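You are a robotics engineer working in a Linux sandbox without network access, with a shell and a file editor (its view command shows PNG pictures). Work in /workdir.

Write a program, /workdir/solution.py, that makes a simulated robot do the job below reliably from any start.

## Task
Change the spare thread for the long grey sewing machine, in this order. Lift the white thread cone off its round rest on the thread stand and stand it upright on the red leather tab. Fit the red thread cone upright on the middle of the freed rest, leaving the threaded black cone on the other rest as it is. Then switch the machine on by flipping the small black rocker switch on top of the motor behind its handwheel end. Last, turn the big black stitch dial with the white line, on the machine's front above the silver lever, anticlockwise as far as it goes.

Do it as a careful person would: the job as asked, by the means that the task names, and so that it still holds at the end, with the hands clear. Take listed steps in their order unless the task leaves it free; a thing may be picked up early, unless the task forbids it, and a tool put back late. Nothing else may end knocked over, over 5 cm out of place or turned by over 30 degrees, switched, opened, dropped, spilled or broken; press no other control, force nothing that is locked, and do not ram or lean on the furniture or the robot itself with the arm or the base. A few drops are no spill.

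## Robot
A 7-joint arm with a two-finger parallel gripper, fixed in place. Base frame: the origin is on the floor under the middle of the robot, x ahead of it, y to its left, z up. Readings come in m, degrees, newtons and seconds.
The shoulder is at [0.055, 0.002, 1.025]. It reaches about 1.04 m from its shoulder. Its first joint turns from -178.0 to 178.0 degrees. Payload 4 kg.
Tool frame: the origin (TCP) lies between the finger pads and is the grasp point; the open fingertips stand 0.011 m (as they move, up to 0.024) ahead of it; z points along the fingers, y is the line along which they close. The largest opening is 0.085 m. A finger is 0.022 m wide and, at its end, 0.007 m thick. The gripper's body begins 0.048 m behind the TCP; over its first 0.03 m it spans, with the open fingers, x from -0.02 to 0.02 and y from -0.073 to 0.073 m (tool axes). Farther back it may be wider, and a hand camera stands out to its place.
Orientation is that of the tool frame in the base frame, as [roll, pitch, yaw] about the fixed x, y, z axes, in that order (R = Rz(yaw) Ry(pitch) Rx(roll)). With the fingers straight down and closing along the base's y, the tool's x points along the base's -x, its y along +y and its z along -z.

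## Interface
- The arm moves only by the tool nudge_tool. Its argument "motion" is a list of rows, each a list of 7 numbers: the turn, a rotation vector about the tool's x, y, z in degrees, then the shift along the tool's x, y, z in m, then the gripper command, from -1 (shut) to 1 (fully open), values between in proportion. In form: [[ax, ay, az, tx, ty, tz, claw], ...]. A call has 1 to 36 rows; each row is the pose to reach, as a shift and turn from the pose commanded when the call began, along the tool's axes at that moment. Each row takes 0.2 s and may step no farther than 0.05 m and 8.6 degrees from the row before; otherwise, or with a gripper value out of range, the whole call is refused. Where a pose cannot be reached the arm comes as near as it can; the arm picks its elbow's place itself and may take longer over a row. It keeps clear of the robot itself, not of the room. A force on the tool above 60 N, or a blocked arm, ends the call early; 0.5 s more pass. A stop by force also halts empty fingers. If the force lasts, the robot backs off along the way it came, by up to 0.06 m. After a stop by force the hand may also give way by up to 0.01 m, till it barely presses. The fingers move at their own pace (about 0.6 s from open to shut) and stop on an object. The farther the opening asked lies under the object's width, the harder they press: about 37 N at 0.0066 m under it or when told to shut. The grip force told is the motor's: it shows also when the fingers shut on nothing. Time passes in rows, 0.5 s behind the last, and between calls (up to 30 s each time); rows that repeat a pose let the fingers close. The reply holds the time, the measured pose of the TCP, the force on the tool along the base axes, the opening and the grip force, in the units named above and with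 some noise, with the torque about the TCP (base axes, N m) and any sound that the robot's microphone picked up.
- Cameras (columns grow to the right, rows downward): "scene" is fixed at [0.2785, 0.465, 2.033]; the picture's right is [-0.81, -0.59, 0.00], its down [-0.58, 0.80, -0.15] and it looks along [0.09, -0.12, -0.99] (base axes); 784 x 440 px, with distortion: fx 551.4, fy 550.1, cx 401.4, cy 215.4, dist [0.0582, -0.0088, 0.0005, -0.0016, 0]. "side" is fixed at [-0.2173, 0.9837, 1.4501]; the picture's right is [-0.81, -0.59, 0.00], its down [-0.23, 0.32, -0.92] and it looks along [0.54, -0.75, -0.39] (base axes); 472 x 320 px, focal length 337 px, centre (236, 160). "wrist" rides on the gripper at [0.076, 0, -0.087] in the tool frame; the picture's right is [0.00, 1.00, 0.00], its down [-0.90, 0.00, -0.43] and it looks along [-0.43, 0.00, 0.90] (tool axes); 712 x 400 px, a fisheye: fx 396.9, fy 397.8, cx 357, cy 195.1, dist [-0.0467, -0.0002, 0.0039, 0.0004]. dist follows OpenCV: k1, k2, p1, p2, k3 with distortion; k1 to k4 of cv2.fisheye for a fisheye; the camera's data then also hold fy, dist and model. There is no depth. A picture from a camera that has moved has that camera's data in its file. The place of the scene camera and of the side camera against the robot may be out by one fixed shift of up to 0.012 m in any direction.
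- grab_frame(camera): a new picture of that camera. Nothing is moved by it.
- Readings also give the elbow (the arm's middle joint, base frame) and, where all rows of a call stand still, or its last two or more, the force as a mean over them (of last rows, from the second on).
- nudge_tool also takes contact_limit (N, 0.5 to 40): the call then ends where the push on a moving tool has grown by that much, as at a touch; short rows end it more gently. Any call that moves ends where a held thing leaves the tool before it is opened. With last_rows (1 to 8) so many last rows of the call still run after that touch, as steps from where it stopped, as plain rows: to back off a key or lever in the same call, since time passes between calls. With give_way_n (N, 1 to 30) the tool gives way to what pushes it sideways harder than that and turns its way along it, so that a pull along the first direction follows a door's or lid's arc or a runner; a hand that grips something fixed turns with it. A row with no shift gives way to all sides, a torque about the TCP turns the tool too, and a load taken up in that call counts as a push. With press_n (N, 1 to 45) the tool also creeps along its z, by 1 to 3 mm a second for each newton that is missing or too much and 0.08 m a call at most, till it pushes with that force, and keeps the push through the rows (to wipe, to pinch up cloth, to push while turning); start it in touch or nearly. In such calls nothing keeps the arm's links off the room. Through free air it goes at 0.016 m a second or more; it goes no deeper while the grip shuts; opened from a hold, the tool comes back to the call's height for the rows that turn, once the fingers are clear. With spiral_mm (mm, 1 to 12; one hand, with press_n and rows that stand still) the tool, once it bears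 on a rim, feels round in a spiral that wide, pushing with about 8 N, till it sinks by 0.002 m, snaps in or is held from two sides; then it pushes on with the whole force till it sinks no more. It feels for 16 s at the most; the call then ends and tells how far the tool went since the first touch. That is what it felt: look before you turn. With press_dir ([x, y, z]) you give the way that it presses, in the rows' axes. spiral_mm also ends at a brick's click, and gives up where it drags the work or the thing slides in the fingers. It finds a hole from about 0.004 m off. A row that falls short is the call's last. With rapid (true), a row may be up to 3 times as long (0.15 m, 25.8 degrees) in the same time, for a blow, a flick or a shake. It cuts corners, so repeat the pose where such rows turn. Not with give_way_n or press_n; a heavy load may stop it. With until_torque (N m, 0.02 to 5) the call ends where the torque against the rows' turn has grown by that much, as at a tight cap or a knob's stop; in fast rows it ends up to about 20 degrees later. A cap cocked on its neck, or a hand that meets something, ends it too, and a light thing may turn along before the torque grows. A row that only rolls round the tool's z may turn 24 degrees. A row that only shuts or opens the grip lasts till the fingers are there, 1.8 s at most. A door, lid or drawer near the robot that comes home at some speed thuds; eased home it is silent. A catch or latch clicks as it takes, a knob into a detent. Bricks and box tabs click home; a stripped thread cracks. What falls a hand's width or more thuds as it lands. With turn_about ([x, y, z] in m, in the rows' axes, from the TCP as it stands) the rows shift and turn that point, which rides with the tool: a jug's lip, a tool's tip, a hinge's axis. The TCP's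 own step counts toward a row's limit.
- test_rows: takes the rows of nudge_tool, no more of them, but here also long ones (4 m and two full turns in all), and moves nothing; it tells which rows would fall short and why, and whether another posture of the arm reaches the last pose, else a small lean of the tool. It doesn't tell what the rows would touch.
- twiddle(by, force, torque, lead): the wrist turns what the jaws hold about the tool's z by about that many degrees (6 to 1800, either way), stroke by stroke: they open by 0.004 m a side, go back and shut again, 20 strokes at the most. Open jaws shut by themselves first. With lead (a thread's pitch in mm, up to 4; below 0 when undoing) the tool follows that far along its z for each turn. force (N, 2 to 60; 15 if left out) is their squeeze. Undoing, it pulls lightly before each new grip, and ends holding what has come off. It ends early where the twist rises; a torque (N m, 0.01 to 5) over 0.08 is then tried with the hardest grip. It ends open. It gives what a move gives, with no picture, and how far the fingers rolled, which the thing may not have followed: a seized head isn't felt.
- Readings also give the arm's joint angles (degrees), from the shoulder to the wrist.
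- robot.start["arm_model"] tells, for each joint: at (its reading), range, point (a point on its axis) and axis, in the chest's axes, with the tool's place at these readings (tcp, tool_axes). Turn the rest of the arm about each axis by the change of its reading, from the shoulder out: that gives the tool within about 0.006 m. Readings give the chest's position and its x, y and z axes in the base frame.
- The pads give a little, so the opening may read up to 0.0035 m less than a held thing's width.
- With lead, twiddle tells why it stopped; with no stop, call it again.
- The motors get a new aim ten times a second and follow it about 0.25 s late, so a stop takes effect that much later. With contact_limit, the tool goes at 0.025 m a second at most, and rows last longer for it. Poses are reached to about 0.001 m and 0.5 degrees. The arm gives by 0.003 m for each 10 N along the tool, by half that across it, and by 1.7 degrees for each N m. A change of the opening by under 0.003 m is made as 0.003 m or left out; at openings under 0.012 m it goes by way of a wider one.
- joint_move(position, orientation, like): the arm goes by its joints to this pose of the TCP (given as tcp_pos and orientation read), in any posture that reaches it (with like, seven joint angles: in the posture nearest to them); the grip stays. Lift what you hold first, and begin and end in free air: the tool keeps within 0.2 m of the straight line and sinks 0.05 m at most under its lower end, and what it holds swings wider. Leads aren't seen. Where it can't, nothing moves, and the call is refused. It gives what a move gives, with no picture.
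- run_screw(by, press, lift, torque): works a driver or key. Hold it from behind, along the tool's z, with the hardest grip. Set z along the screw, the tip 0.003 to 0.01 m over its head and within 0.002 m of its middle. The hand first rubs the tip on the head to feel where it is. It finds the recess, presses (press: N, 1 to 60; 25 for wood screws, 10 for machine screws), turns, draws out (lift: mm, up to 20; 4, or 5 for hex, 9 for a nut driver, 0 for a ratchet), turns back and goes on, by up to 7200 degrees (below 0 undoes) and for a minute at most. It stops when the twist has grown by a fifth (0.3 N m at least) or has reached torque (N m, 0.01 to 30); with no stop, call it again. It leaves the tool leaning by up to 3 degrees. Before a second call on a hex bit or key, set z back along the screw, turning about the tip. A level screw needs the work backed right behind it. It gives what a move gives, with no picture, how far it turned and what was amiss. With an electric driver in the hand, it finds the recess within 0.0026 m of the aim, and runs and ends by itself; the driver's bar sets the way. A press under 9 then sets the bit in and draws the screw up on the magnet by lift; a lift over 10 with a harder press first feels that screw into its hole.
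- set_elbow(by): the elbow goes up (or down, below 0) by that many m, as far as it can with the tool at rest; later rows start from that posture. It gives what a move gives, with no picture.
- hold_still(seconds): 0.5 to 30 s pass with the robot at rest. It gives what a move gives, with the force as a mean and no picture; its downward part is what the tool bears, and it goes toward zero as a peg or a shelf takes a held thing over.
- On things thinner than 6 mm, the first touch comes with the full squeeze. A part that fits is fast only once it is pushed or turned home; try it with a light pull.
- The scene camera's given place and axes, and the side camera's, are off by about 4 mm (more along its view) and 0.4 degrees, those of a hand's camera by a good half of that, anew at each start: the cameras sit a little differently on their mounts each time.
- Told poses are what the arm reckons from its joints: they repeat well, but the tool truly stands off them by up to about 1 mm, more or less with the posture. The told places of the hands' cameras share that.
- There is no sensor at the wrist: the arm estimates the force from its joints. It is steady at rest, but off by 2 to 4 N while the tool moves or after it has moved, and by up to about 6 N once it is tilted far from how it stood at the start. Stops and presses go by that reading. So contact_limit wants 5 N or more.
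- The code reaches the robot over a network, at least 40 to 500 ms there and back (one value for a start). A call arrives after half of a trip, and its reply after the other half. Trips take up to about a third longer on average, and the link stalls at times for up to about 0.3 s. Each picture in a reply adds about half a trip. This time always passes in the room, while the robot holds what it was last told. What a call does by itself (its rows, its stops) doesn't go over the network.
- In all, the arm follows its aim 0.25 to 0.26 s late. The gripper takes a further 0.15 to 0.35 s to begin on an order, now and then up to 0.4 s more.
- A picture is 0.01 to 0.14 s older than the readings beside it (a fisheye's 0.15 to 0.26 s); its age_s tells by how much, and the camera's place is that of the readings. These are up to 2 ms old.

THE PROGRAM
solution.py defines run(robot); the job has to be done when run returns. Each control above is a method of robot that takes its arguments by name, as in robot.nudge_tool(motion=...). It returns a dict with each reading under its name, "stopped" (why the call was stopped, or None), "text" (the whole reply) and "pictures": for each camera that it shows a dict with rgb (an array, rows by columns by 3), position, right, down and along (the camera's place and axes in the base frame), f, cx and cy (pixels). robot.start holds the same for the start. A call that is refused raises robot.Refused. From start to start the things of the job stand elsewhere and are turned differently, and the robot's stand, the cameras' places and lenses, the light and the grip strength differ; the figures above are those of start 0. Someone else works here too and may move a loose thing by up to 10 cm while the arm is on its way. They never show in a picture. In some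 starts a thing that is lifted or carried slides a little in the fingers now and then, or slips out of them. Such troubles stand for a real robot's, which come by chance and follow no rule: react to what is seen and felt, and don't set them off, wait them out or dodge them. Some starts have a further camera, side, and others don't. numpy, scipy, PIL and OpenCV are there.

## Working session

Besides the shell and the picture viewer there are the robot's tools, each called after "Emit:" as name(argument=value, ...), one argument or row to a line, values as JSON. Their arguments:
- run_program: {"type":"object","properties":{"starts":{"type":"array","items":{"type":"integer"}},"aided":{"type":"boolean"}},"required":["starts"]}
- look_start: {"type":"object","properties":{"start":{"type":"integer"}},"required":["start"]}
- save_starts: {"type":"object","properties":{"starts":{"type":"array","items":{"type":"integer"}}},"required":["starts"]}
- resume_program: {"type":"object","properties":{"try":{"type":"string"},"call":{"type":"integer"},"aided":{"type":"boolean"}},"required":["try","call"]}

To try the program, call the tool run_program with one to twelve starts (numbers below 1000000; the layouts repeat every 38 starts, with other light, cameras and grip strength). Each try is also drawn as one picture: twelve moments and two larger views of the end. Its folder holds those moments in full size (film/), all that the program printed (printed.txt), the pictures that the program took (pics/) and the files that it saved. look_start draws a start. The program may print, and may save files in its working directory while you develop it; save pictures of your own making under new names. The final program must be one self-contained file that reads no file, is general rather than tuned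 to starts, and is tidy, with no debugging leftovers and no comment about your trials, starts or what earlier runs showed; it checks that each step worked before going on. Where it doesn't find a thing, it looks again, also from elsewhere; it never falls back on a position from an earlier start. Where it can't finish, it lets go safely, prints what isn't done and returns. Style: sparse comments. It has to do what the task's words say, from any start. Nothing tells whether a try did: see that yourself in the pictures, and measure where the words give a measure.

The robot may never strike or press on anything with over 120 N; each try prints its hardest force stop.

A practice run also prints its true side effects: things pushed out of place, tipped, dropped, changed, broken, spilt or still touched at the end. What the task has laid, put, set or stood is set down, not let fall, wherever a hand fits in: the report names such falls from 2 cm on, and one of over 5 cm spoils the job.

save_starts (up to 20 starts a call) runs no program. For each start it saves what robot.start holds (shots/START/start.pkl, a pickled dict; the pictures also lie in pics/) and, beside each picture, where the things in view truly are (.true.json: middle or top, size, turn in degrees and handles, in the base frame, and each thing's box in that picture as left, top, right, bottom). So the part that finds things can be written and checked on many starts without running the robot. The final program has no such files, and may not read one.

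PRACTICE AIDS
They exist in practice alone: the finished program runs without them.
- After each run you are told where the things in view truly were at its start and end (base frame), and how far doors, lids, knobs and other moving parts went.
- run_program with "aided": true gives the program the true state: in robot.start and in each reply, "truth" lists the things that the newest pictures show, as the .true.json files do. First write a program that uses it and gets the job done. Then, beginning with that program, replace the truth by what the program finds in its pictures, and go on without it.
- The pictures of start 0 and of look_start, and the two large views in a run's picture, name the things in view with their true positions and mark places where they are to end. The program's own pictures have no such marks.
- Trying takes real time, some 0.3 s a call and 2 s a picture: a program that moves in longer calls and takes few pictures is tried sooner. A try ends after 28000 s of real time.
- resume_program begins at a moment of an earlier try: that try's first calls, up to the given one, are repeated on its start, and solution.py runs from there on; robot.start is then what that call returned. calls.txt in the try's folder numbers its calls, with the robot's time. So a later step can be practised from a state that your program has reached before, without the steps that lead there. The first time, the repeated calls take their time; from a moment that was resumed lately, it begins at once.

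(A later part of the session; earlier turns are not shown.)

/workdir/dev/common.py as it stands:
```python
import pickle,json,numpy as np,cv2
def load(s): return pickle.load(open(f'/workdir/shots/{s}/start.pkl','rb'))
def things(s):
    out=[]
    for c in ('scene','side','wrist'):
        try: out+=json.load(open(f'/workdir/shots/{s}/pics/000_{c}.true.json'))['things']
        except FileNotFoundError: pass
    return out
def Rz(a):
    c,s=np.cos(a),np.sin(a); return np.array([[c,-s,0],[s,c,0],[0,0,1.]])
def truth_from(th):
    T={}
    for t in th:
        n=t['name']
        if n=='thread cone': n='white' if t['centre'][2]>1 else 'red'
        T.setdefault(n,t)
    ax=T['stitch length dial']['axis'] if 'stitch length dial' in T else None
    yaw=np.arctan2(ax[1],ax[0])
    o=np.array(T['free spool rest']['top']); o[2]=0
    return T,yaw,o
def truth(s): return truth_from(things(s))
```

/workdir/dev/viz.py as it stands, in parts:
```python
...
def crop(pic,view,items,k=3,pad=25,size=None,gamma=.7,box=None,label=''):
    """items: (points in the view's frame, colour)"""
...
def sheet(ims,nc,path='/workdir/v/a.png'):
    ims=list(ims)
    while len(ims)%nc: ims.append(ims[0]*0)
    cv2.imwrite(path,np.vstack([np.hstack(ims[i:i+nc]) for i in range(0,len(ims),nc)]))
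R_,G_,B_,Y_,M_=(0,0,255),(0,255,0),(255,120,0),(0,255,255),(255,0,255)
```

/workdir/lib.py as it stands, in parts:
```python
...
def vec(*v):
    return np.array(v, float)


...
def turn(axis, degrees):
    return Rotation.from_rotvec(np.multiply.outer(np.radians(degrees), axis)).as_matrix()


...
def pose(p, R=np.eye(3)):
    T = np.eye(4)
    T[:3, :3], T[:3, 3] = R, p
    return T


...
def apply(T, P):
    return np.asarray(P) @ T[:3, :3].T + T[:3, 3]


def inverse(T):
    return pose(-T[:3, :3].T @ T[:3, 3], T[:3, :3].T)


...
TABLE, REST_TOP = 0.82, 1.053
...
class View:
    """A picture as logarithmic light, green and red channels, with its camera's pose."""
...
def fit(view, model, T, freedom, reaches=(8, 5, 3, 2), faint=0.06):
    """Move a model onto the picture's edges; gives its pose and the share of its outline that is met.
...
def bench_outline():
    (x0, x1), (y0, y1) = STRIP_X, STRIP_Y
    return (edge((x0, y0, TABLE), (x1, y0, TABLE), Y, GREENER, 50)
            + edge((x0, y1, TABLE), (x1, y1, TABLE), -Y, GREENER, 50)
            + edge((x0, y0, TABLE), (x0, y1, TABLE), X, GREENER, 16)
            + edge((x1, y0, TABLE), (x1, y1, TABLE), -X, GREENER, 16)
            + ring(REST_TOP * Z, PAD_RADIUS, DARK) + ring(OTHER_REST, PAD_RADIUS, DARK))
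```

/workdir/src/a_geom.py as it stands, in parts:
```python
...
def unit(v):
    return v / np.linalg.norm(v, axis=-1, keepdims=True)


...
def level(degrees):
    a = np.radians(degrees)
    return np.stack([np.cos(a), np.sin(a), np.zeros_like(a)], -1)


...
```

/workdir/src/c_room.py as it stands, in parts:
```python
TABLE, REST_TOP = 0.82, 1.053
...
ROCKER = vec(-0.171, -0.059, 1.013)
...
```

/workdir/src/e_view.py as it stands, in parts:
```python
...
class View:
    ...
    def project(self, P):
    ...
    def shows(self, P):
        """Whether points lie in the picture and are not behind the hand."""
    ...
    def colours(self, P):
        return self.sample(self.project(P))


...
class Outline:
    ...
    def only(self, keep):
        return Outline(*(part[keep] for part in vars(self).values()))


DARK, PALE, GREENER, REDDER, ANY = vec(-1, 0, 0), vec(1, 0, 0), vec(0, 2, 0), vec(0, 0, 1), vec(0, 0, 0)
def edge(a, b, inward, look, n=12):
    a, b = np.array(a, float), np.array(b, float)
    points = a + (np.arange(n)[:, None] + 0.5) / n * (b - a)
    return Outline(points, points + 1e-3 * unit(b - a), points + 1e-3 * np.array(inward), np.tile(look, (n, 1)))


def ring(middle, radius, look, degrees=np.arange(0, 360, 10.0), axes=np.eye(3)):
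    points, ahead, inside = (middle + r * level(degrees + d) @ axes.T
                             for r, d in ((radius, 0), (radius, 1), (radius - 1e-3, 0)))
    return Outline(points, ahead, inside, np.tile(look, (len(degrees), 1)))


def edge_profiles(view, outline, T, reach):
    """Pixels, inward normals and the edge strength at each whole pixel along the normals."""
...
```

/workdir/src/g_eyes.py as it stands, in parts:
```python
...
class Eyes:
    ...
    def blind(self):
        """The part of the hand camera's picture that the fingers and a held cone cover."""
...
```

```bash
cd /workdir && cat src/[a-g]*.py > lib.py && cat >> dev/viz.py <<'EOF'
import pickle,glob
def shot(path):
    d=pickle.load(open(path,'rb')); d['view']=View(d['pic'],d['camera'],d['blind']); return d
def shots(name,run='008'): return [(p.split('start')[1].split('/')[0],shot(p)) for p in sorted(glob.glob(f'/workdir/runs/{run}_start*/{name}.pkl'))]
def true_red(d): return apply(inverse(d['bench']),d['T']['red']['centre'])*vec(1,1,0)+TABLE*Z
def true_tab(d):
    t=d['T']['leather tab']; return inverse(d['bench'])@pose([*t['centre'][:2],TABLE+.003],turn(Z,t['yaw']+90))
EOF
python3 - <<'EOF'
import sys; sys.path.insert(0,'dev')
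from viz import *
ims=[]
for s,d in shots('over')[:6]:
    v=d['view']; p=dict(rgb=np.where(v.blind[...,None],d['pic']['rgb']*.6+[0,0,90],d['pic']['rgb']))
    ims.append(crop(p,v,[(bench_outline().points,R_)],k=.72,box=(0,0,712,400),label=s,gamma=1))
sheet(ims,3)
for s,d in shots('over'):
    F,sh=fit(d['view'],lambda T:bench_outline(),pose([.012,-.012,0],turn(Z,1)),(.02,.02,0,0,0,2),(16,10,5,3,2))
    print(s,(apply(F,[-.2,-.2,0])+[.2,.2,0])*1000,np.degrees(F[1,0]).round(2),round(sh,2))
EOF
```

```text
0 [-5.2 -4.7  0. ] 0.27 0.84
17 [-5.7 -4.8  0. ] 0.05 0.68
2 [-0.2 -4.3  0. ] 0.04 0.65
21 [-4.9 -4.9  0. ] -0.3 0.79
24 [12.  -7.6  0. ] 0.0 0.64
26 [-5.1 -5.7  0. ] 0.09 0.79
35 [-6.4 -3.5  0. ] -0.11 0.81
7 [-5.1 -3.9  0. ] 0.27 0.71
```

View /workdir/v/a.png

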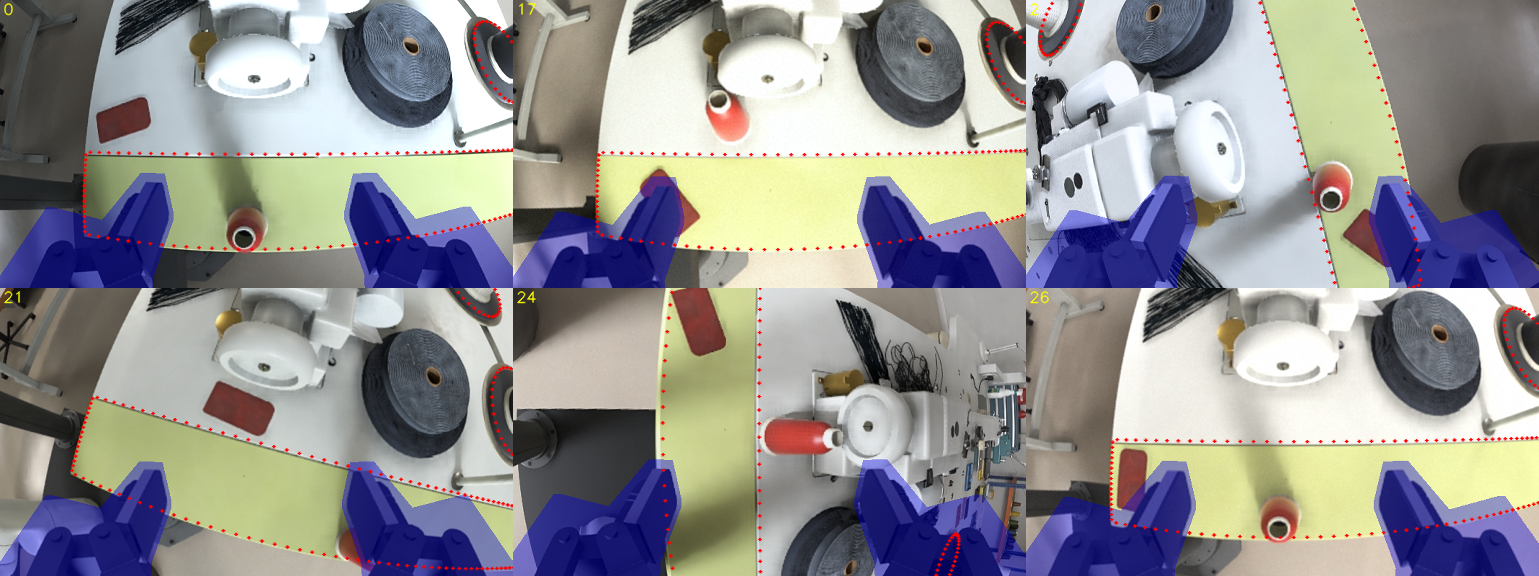

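```bash
cd /workdir && cat > dev/meas.py <<'EOF'
from viz import *
from scipy.optimize import least_squares
np.set_printoptions(precision=4)
def measure(make,x0,views,reaches=(8,5,3,2),faint=.08,scale=None,label=''):
    """make(x,view)->Outline in the view's frame; fits x over all views."""
    x=np.array(x0,float); x0=x.copy()
    for reach in reaches:
        obs=[]
        for v in views:
            o=make(x,v)
            if o is None: continue
            keep=v.shows(o.points)
            if keep.sum()<3: continue
            uv,n,st=edge_profiles(v,o.only(keep),np.eye(4),reach)
            b,h,a=st[:,:-2],st[:,1:-1],st[:,2:]; off=np.arange(-reach,reach+1)
            pk=np.where((h>=b)&(h>a)&(h>faint),h,0); k=np.arange(len(uv)),(np.sqrt(pk)*np.exp(-.5*(off/reach)**2)).argmax(1)
            f=off[k[1]]+np.clip((b[k]-a[k])/(2*np.minimum(b[k]-2*h[k]+a[k],-1e-6)),-.5,.5)
            obs.append((v,keep,uv,n,f,pk[k]>0))
        def res(x): return np.concatenate([(np.sum((v.project(make(x,v).points[keep])-uv)*n,1)-f)[g] for v,keep,uv,n,f,g in obs]+[(x-x0)/.02])
        x=least_squares(res,x,loss='cauchy',f_scale=.35*reach,x_scale=1e-3,diff_step=None).x
    r=res(x); n=sum(len(o[2]) for o in obs); print(label,x,'met',round((abs(r)<1.5).sum()/n,2),'of',n)
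    return x
EOF
python3 - <<'EOF'
import sys; sys.path.insert(0,'dev')
from meas import *
V=[d['view'] for n in('over','red','white','switch') for s,d in shots(n)]
O=[d['view'] for s,d in shots('over')]
measure(lambda x,v:edge((-.56,x[0],TABLE),(.3,x[0],TABLE),Y,GREENER,50),[-.417],O,label='outer')
measure(lambda x,v:edge((-.56,x[0],TABLE),(.3,x[0],TABLE),-Y,GREENER,50),[-.265],O,label='inner')
measure(lambda x,v:edge((x[0],-.41,TABLE),(x[0],-.27,TABLE),X,GREENER,20),[-.57],O,label='end')
measure(lambda x,v:edge((x[0],-.26,TABLE),(x[0],0,TABLE),X,PALE,20),[-.57],O,label='front')
measure(lambda x,v:ring(vec(x[0],x[1],REST_TOP),x[2],DARK),[0,0,.057],V,label='pad')
measure(lambda x,v:ring(vec(x[0],x[1],x[3]),x[2],DARK),[0.066,-.176,.057,1.053],V,label='pad2')
measure(lambda x,v:ring(vec(x[0],x[1],x[3]),x[2],DARK,np.arange(120,330,5.)),[0.031,-.093,.12,.82],O+V[8:16],label='roll foot')
measure(lambda x,v:ring(vec(x[0],x[1],x[3]),x[2],REDDER),[0.0375,-.072,.013,.866],V,label='core')
ims=[crop(d['pic'],d['view'],[(ring(REST_TOP*Z,.057,DARK).points,R_),(vec(0,0,1.188)[None],G_)],size=(300,330),label=s) for s,d in shots('white')[:5]]
ims+=[crop(d['pic'],d['view'],[(ring(true_red(d),.033,DARK).points,G_),(ring(true_red(d)+.135*Z,.0125,DARK).points[::3],G_)],size=(300,330),label=s) for s,d in shots('red')[:5]]
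ims+=[crop(d['pic'],d['view'],[(ROCKER[None]+.003*Z,R_)],pad=55,size=(300,300),label=s,gamma=.55) for s,d in shots('switch')[:5]]
ims+=[crop(d['pic'],d['view'],[(ring(vec(-.325,.009,.925),.0275,DARK,axes=turn(Y,90)).points,R_)],size=(300,300),label=s) for s,d in shots('dial')[:5]]
sheet(ims,5)
EOF
```

```text
outer [-0.4198] met 0.6 of 174
inner [-0.2667] met 0.83 of 349
end [-0.5723] met 1.01 of 107
front [-0.57] met 1.01 of 118
pad [-0.0013 -0.0002  0.0561] met 0.54 of 403
pad2 [ 0.065  -0.1812  0.0628  1.05  ] met 0.63 of 147
roll foot [ 0.0309 -0.0915  0.1243  0.8205] met 0.65 of 504
core [ 0.0371 -0.0709  0.0204  0.8661] met 0.64 of 794
```

View /workdir/v/a.png

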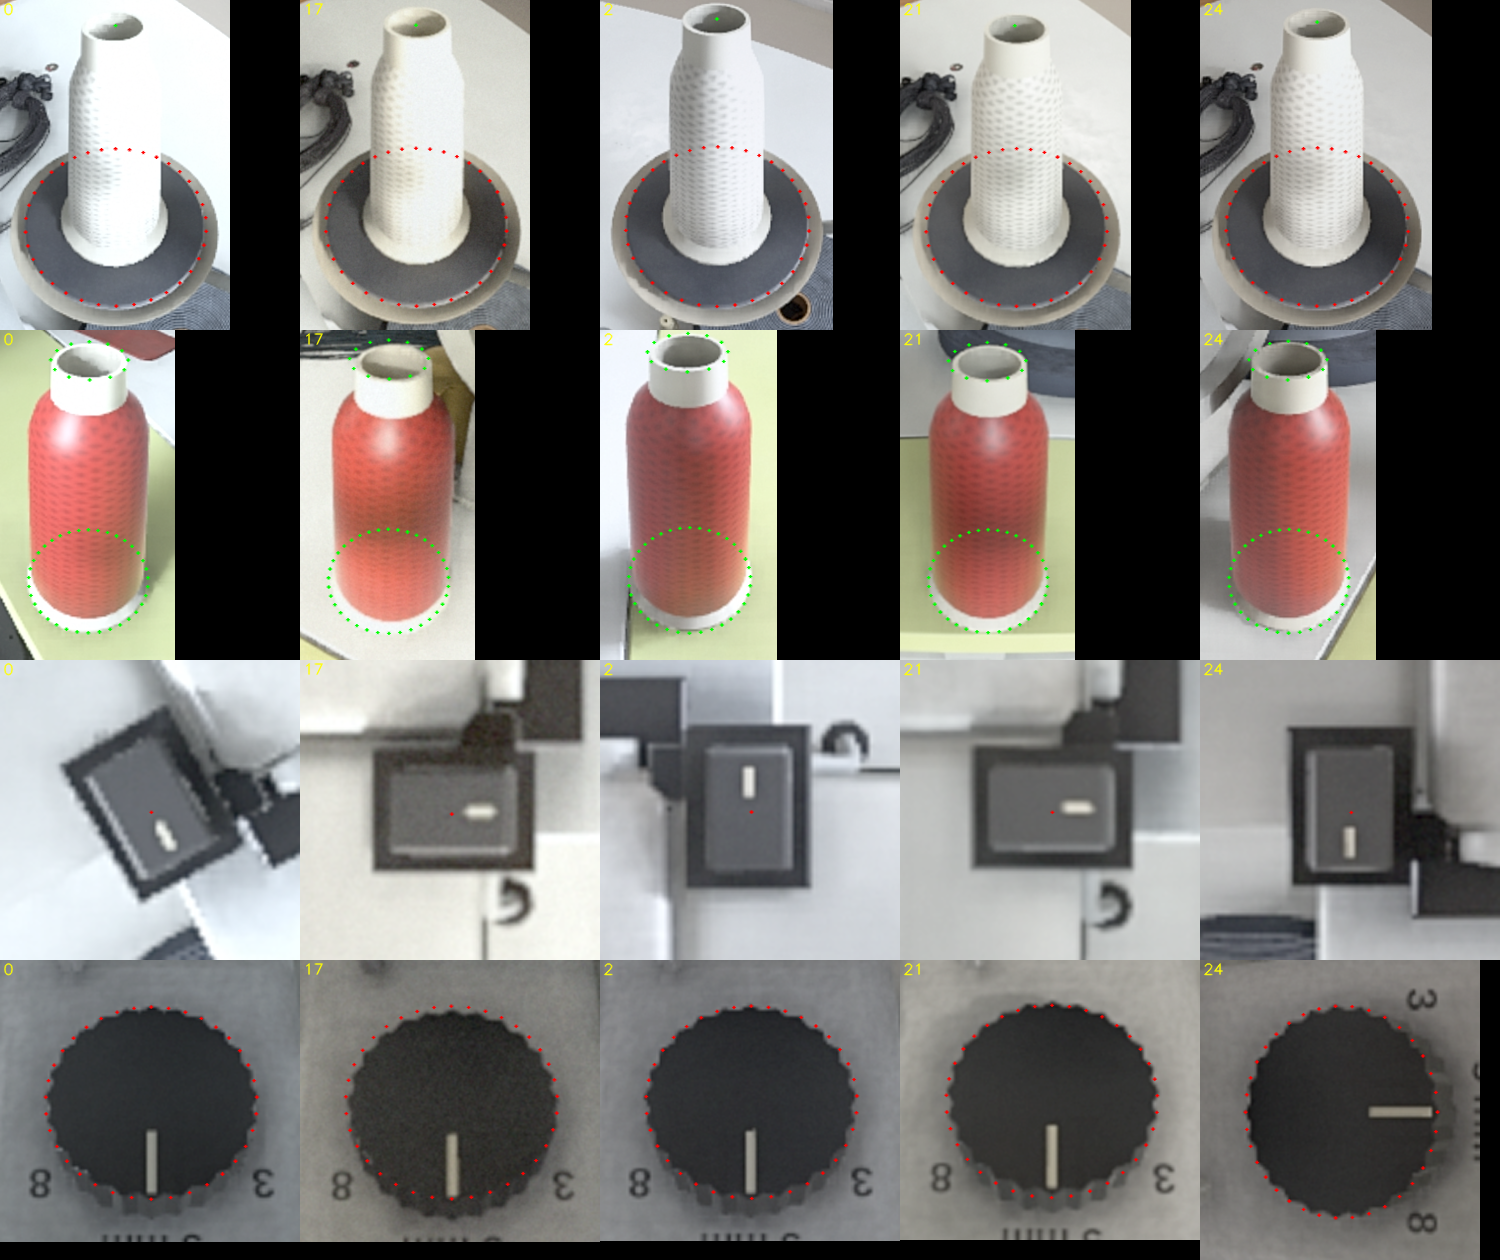

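```bash
cd /workdir && python3 - <<'EOF'
import sys; sys.path.insert(0,'dev')
from meas import *
W=[d['view'] for s,d in shots('white')]; R=[]
for s,d in shots('red'): d['view'].foot=true_red(d); R.append(d['view'])
for v in W: v.foot=REST_TOP*Z
def az(v): e=v.camera[:3,3]-v.foot; return np.degrees(np.arctan2(e[1],e[0])),np.hypot(*e[:2]),e[2]
def sides(r0,r1,h0,h1,v,look):
    a,d,ez=az(v); sl=(r1-r0)/(h1-h0); t=np.degrees(np.arccos((r0+sl*(ez-h0))/d))
    o=[edge(v.foot+r0*level(a+s*t)+h0*Z,v.foot+r1*level(a+s*t)+h1*Z,-level(a+s*t),look,14) for s in(1,-1)]; return o[0]+o[1]
measure(lambda x,v:sides(x[0],x[1],.015,.095,v,ANY),[.027,.02],W,label='white sides',reaches=(5,3,2),faint=.04)
measure(lambda x,v:sides(x[0],x[1],.015,.095,v,REDDER),[.029,.023],R,label='red sides')
measure(lambda x,v:sides(x[0],x[1],.1,.11,v,REDDER),[.022,.02],R,label='red shoulder')
for n,V,look in(('white',W,PALE),('red',R,ANY)):
    measure(lambda x,v:ring(v.foot+x[1]*Z,x[0],look,az(v)[0]+np.arange(-90,91,6.)),[.033,0.001],V,label=n+' flange',reaches=(4,3,2))
    measure(lambda x,v:ring(v.foot+x[1]*Z,x[0],DARK),[.0105,.135],V,label=n+' hole',reaches=(4,3,2))
    measure(lambda x,v:sides(x[0],x[1],.123,.133,v,ANY),[.013,.0125],V,label=n+' core',reaches=(4,3,2))
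measure(lambda x,v:ring(v.foot+x[1]*Z,x[0],REDDER,az(v)[0]+np.arange(-75,76,6.)),[.03,0.007],R,label='red foot')
measure(lambda x,v:ring(v.foot+x[1]*Z,x[0],-REDDER,az(v)[0]+np.arange(-80,81,8.)),[.014,0.121],R,label='red neck')
measure(lambda x,v:ring(vec(x[0],x[1],x[3]),x[2],DARK,az(v)[0]+np.arange(-140,141,6.)),[0,0,.056,1.053],W,label='pad',reaches=(4,3,2))
measure(lambda x,v:ring(vec(x[0],x[1],x[3]),x[2],ANY,az(v)[0]+np.arange(-140,141,6.)),[0,0,.068,1.046],W,label='tray')
def rect(m,a,b,look,n=10,R=np.eye(3)):
    c=[m+R@vec(i*a,j*b,0) for i,j in((1,1),(-1,1),(-1,-1),(1,-1))]
    o=[edge(p+.15*(q-p),q+.15*(p-q),unit(m-(p+q)/2),look,n) for p,q in zip(c,c[1:]+c[:1])]; return o[0]+o[1]+o[2]+o[3]
S=[d['view'] for s,d in shots('switch')]
measure(lambda x,v:rect(vec(x[0],x[1],1.0135),x[2],x[3],DARK),[-.171,-.059,.0125,.0095],S,label='bezel')
measure(lambda x,v:rect(vec(x[0],x[1],1.018),x[2],x[3],PALE),[-.1675,-.059,.0025,.0007],S,label='mark',reaches=(3,2,2))
D=[d['view'] for s,d in shots('dial')]
measure(lambda x,v:ring(vec(-.325,x[0],x[1]),x[2],DARK,np.arange(-100,101,4.),turn(Y,90)),[.009,.925,.0275],D,label='dial low',reaches=(4,3,2))
measure(lambda x,v:ring(vec(x[0],.009,.925),x[1],DARK,np.arange(120,241,4.),turn(Y,90)),[-.307,.0275],D,label='dial back',reaches=(4,3,2))
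O=[]
for s,d in shots('over'): d['view'].tab=true_tab(d); O.append(d['view'])
measure(lambda x,v:rect(v.tab[:3,3],x[0],x[1],REDDER,R=v.tab[:3,:3]),[.055,.03],O,label='tab')
A=O+S+R
measure(lambda x,v:ring(vec(x[0],x[1],x[3]),x[2],DARK,np.arange(0,360,20.)),[-.2456,-.0123,.011,1.038],A,label='dot1',reaches=(5,3,2))
measure(lambda x,v:ring(vec(x[0],x[1],x[3]),x[2],DARK,np.arange(0,360,20.)),[-.2498,.012,.011,1.038],A,label='dot2',reaches=(5,3,2))
measure(lambda x,v:ring(vec(x[0],x[1],x[3]),x[2],DARK,np.arange(0,360,30.),turn(X,90)),[-.252,-.206,.005,.984],O,label='hub',reaches=(5,3,2))
measure(lambda x,v:ring(vec(x[0],x[1],x[3]),x[2],DARK,np.arange(0,360,20.)),[.0375,-.072,.012,.865],O+W+R,label='rollhole',reaches=(5,3,2))
np.set_printoptions(precision=2)
for v,d in zip(O,shots('over')): print(v.colours(np.array([v.tab[:3,3],true_red(d[1])+.06*Z+.026*unit((v.camera[:3,3]-true_red(d[1]))*vec(1,1,0)),(0,-.34,TABLE),(-.332,-.101,.886),(-.45,-.1,TABLE)])).tolist().__repr__()[:0],v.colours(np.array([v.tab[:3,3],true_red(d[1])+.06*Z+.026*unit((v.camera[:3,3]-true_red(d[1]))*vec(1,1,0)),(-.1,-.3,TABLE),(-.345,-.101,.886),(-.45,-.1,TABLE)])).ravel())
EOF
```

```text
white sides [0.0272 0.0198] met 0.67 of 224
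red sides [0.0293 0.0223] met 0.84 of 224
red shoulder [0.0223 0.021 ] met 0.82 of 224
white flange [0.0331 0.0008] met 0.83 of 248
white hole [0.0099 0.1344] met 0.48 of 288
white core [0.0131 0.0122] met 0.49 of 224
red flange [0.0329 0.0013] met 0.79 of 248
red hole [0.0101 0.1348] met 0.6 of 288
red core [0.013 0.012] met 0.5 of 224
red foot [0.029  0.0108] met 0.79 of 208
red neck [0.0131 0.1217] met 0.74 of 168
pad [-0.0009  0.0004  0.0564  1.0518] met 0.84 of 376
tray [-0.0012 -0.0004  0.0668  1.0484] met 0.8 of 376
bezel [-0.1713 -0.0584  0.0125  0.0094] met 0.82 of 320
mark [-0.1671 -0.0588  0.0024  0.0009] met 0.94 of 320
dial low [0.009  0.9248 0.0266] met 0.77 of 408
dial back [-0.309   0.0275] met 0.75 of 248
tab [0.0532 0.0286] met 0.92 of 262
dot1 [-0.2441 -0.0118  0.0102  1.0366] met 0.82 of 142
dot2 [-0.2487  0.0132  0.0133  1.0371] met 0.76 of 116
hub [-0.2526 -0.2015  0.0068  0.9835] met 0.72 of 96
rollhole [ 0.0379 -0.0702  0.0143  0.8645] met 0.7 of 292
 [-1.09 -0.57  0.61 -0.89 -0.12  0.25  0.03  0.32 -0.19 -0.92  0.37 -0.09 -0.01 -0.01  0.  ]
 [-1.17  0.14 -0.06 -0.32 -0.42  0.46 -0.08  0.3  -0.17 -1.3   0.36 -0.1   0.01 -0.   -0.01]
 [-0.95 -0.59  0.62 -0.56 -0.27  0.41 -0.13  0.32 -0.19 -0.79  0.39 -0.09 -0.09 -0.   -0.01]
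 [-0.96 -0.55  0.59 -1.14 -0.34  0.5  -0.24  0.34 -0.21 -0.31  0.38 -0.09 -0.07 -0.01  0.01]
 [-0.84 -0.59  0.62 -0.62 -0.85  0.89 -0.62  0.35 -0.22 -1.    0.38 -0.11 -0.04 -0.03 -0.04]
 [-0.93 -0.58  0.62 -0.69 -0.09  0.21 -0.12  0.33 -0.19 -0.61  0.37 -0.09  0.02  0.   -0.  ]
 [-1.04 -0.59  0.63 -0.89 -0.14  0.27 -0.17  0.35 -0.2  -0.94  0.39 -0.1  -0.12 -0.    0.01]
 [-0.89 -0.54  0.61 -0.84  0.09  0.09 -0.09  0.29 -0.16 -1.14  0.33 -0.06 -0.02  0.    0.  ]
```

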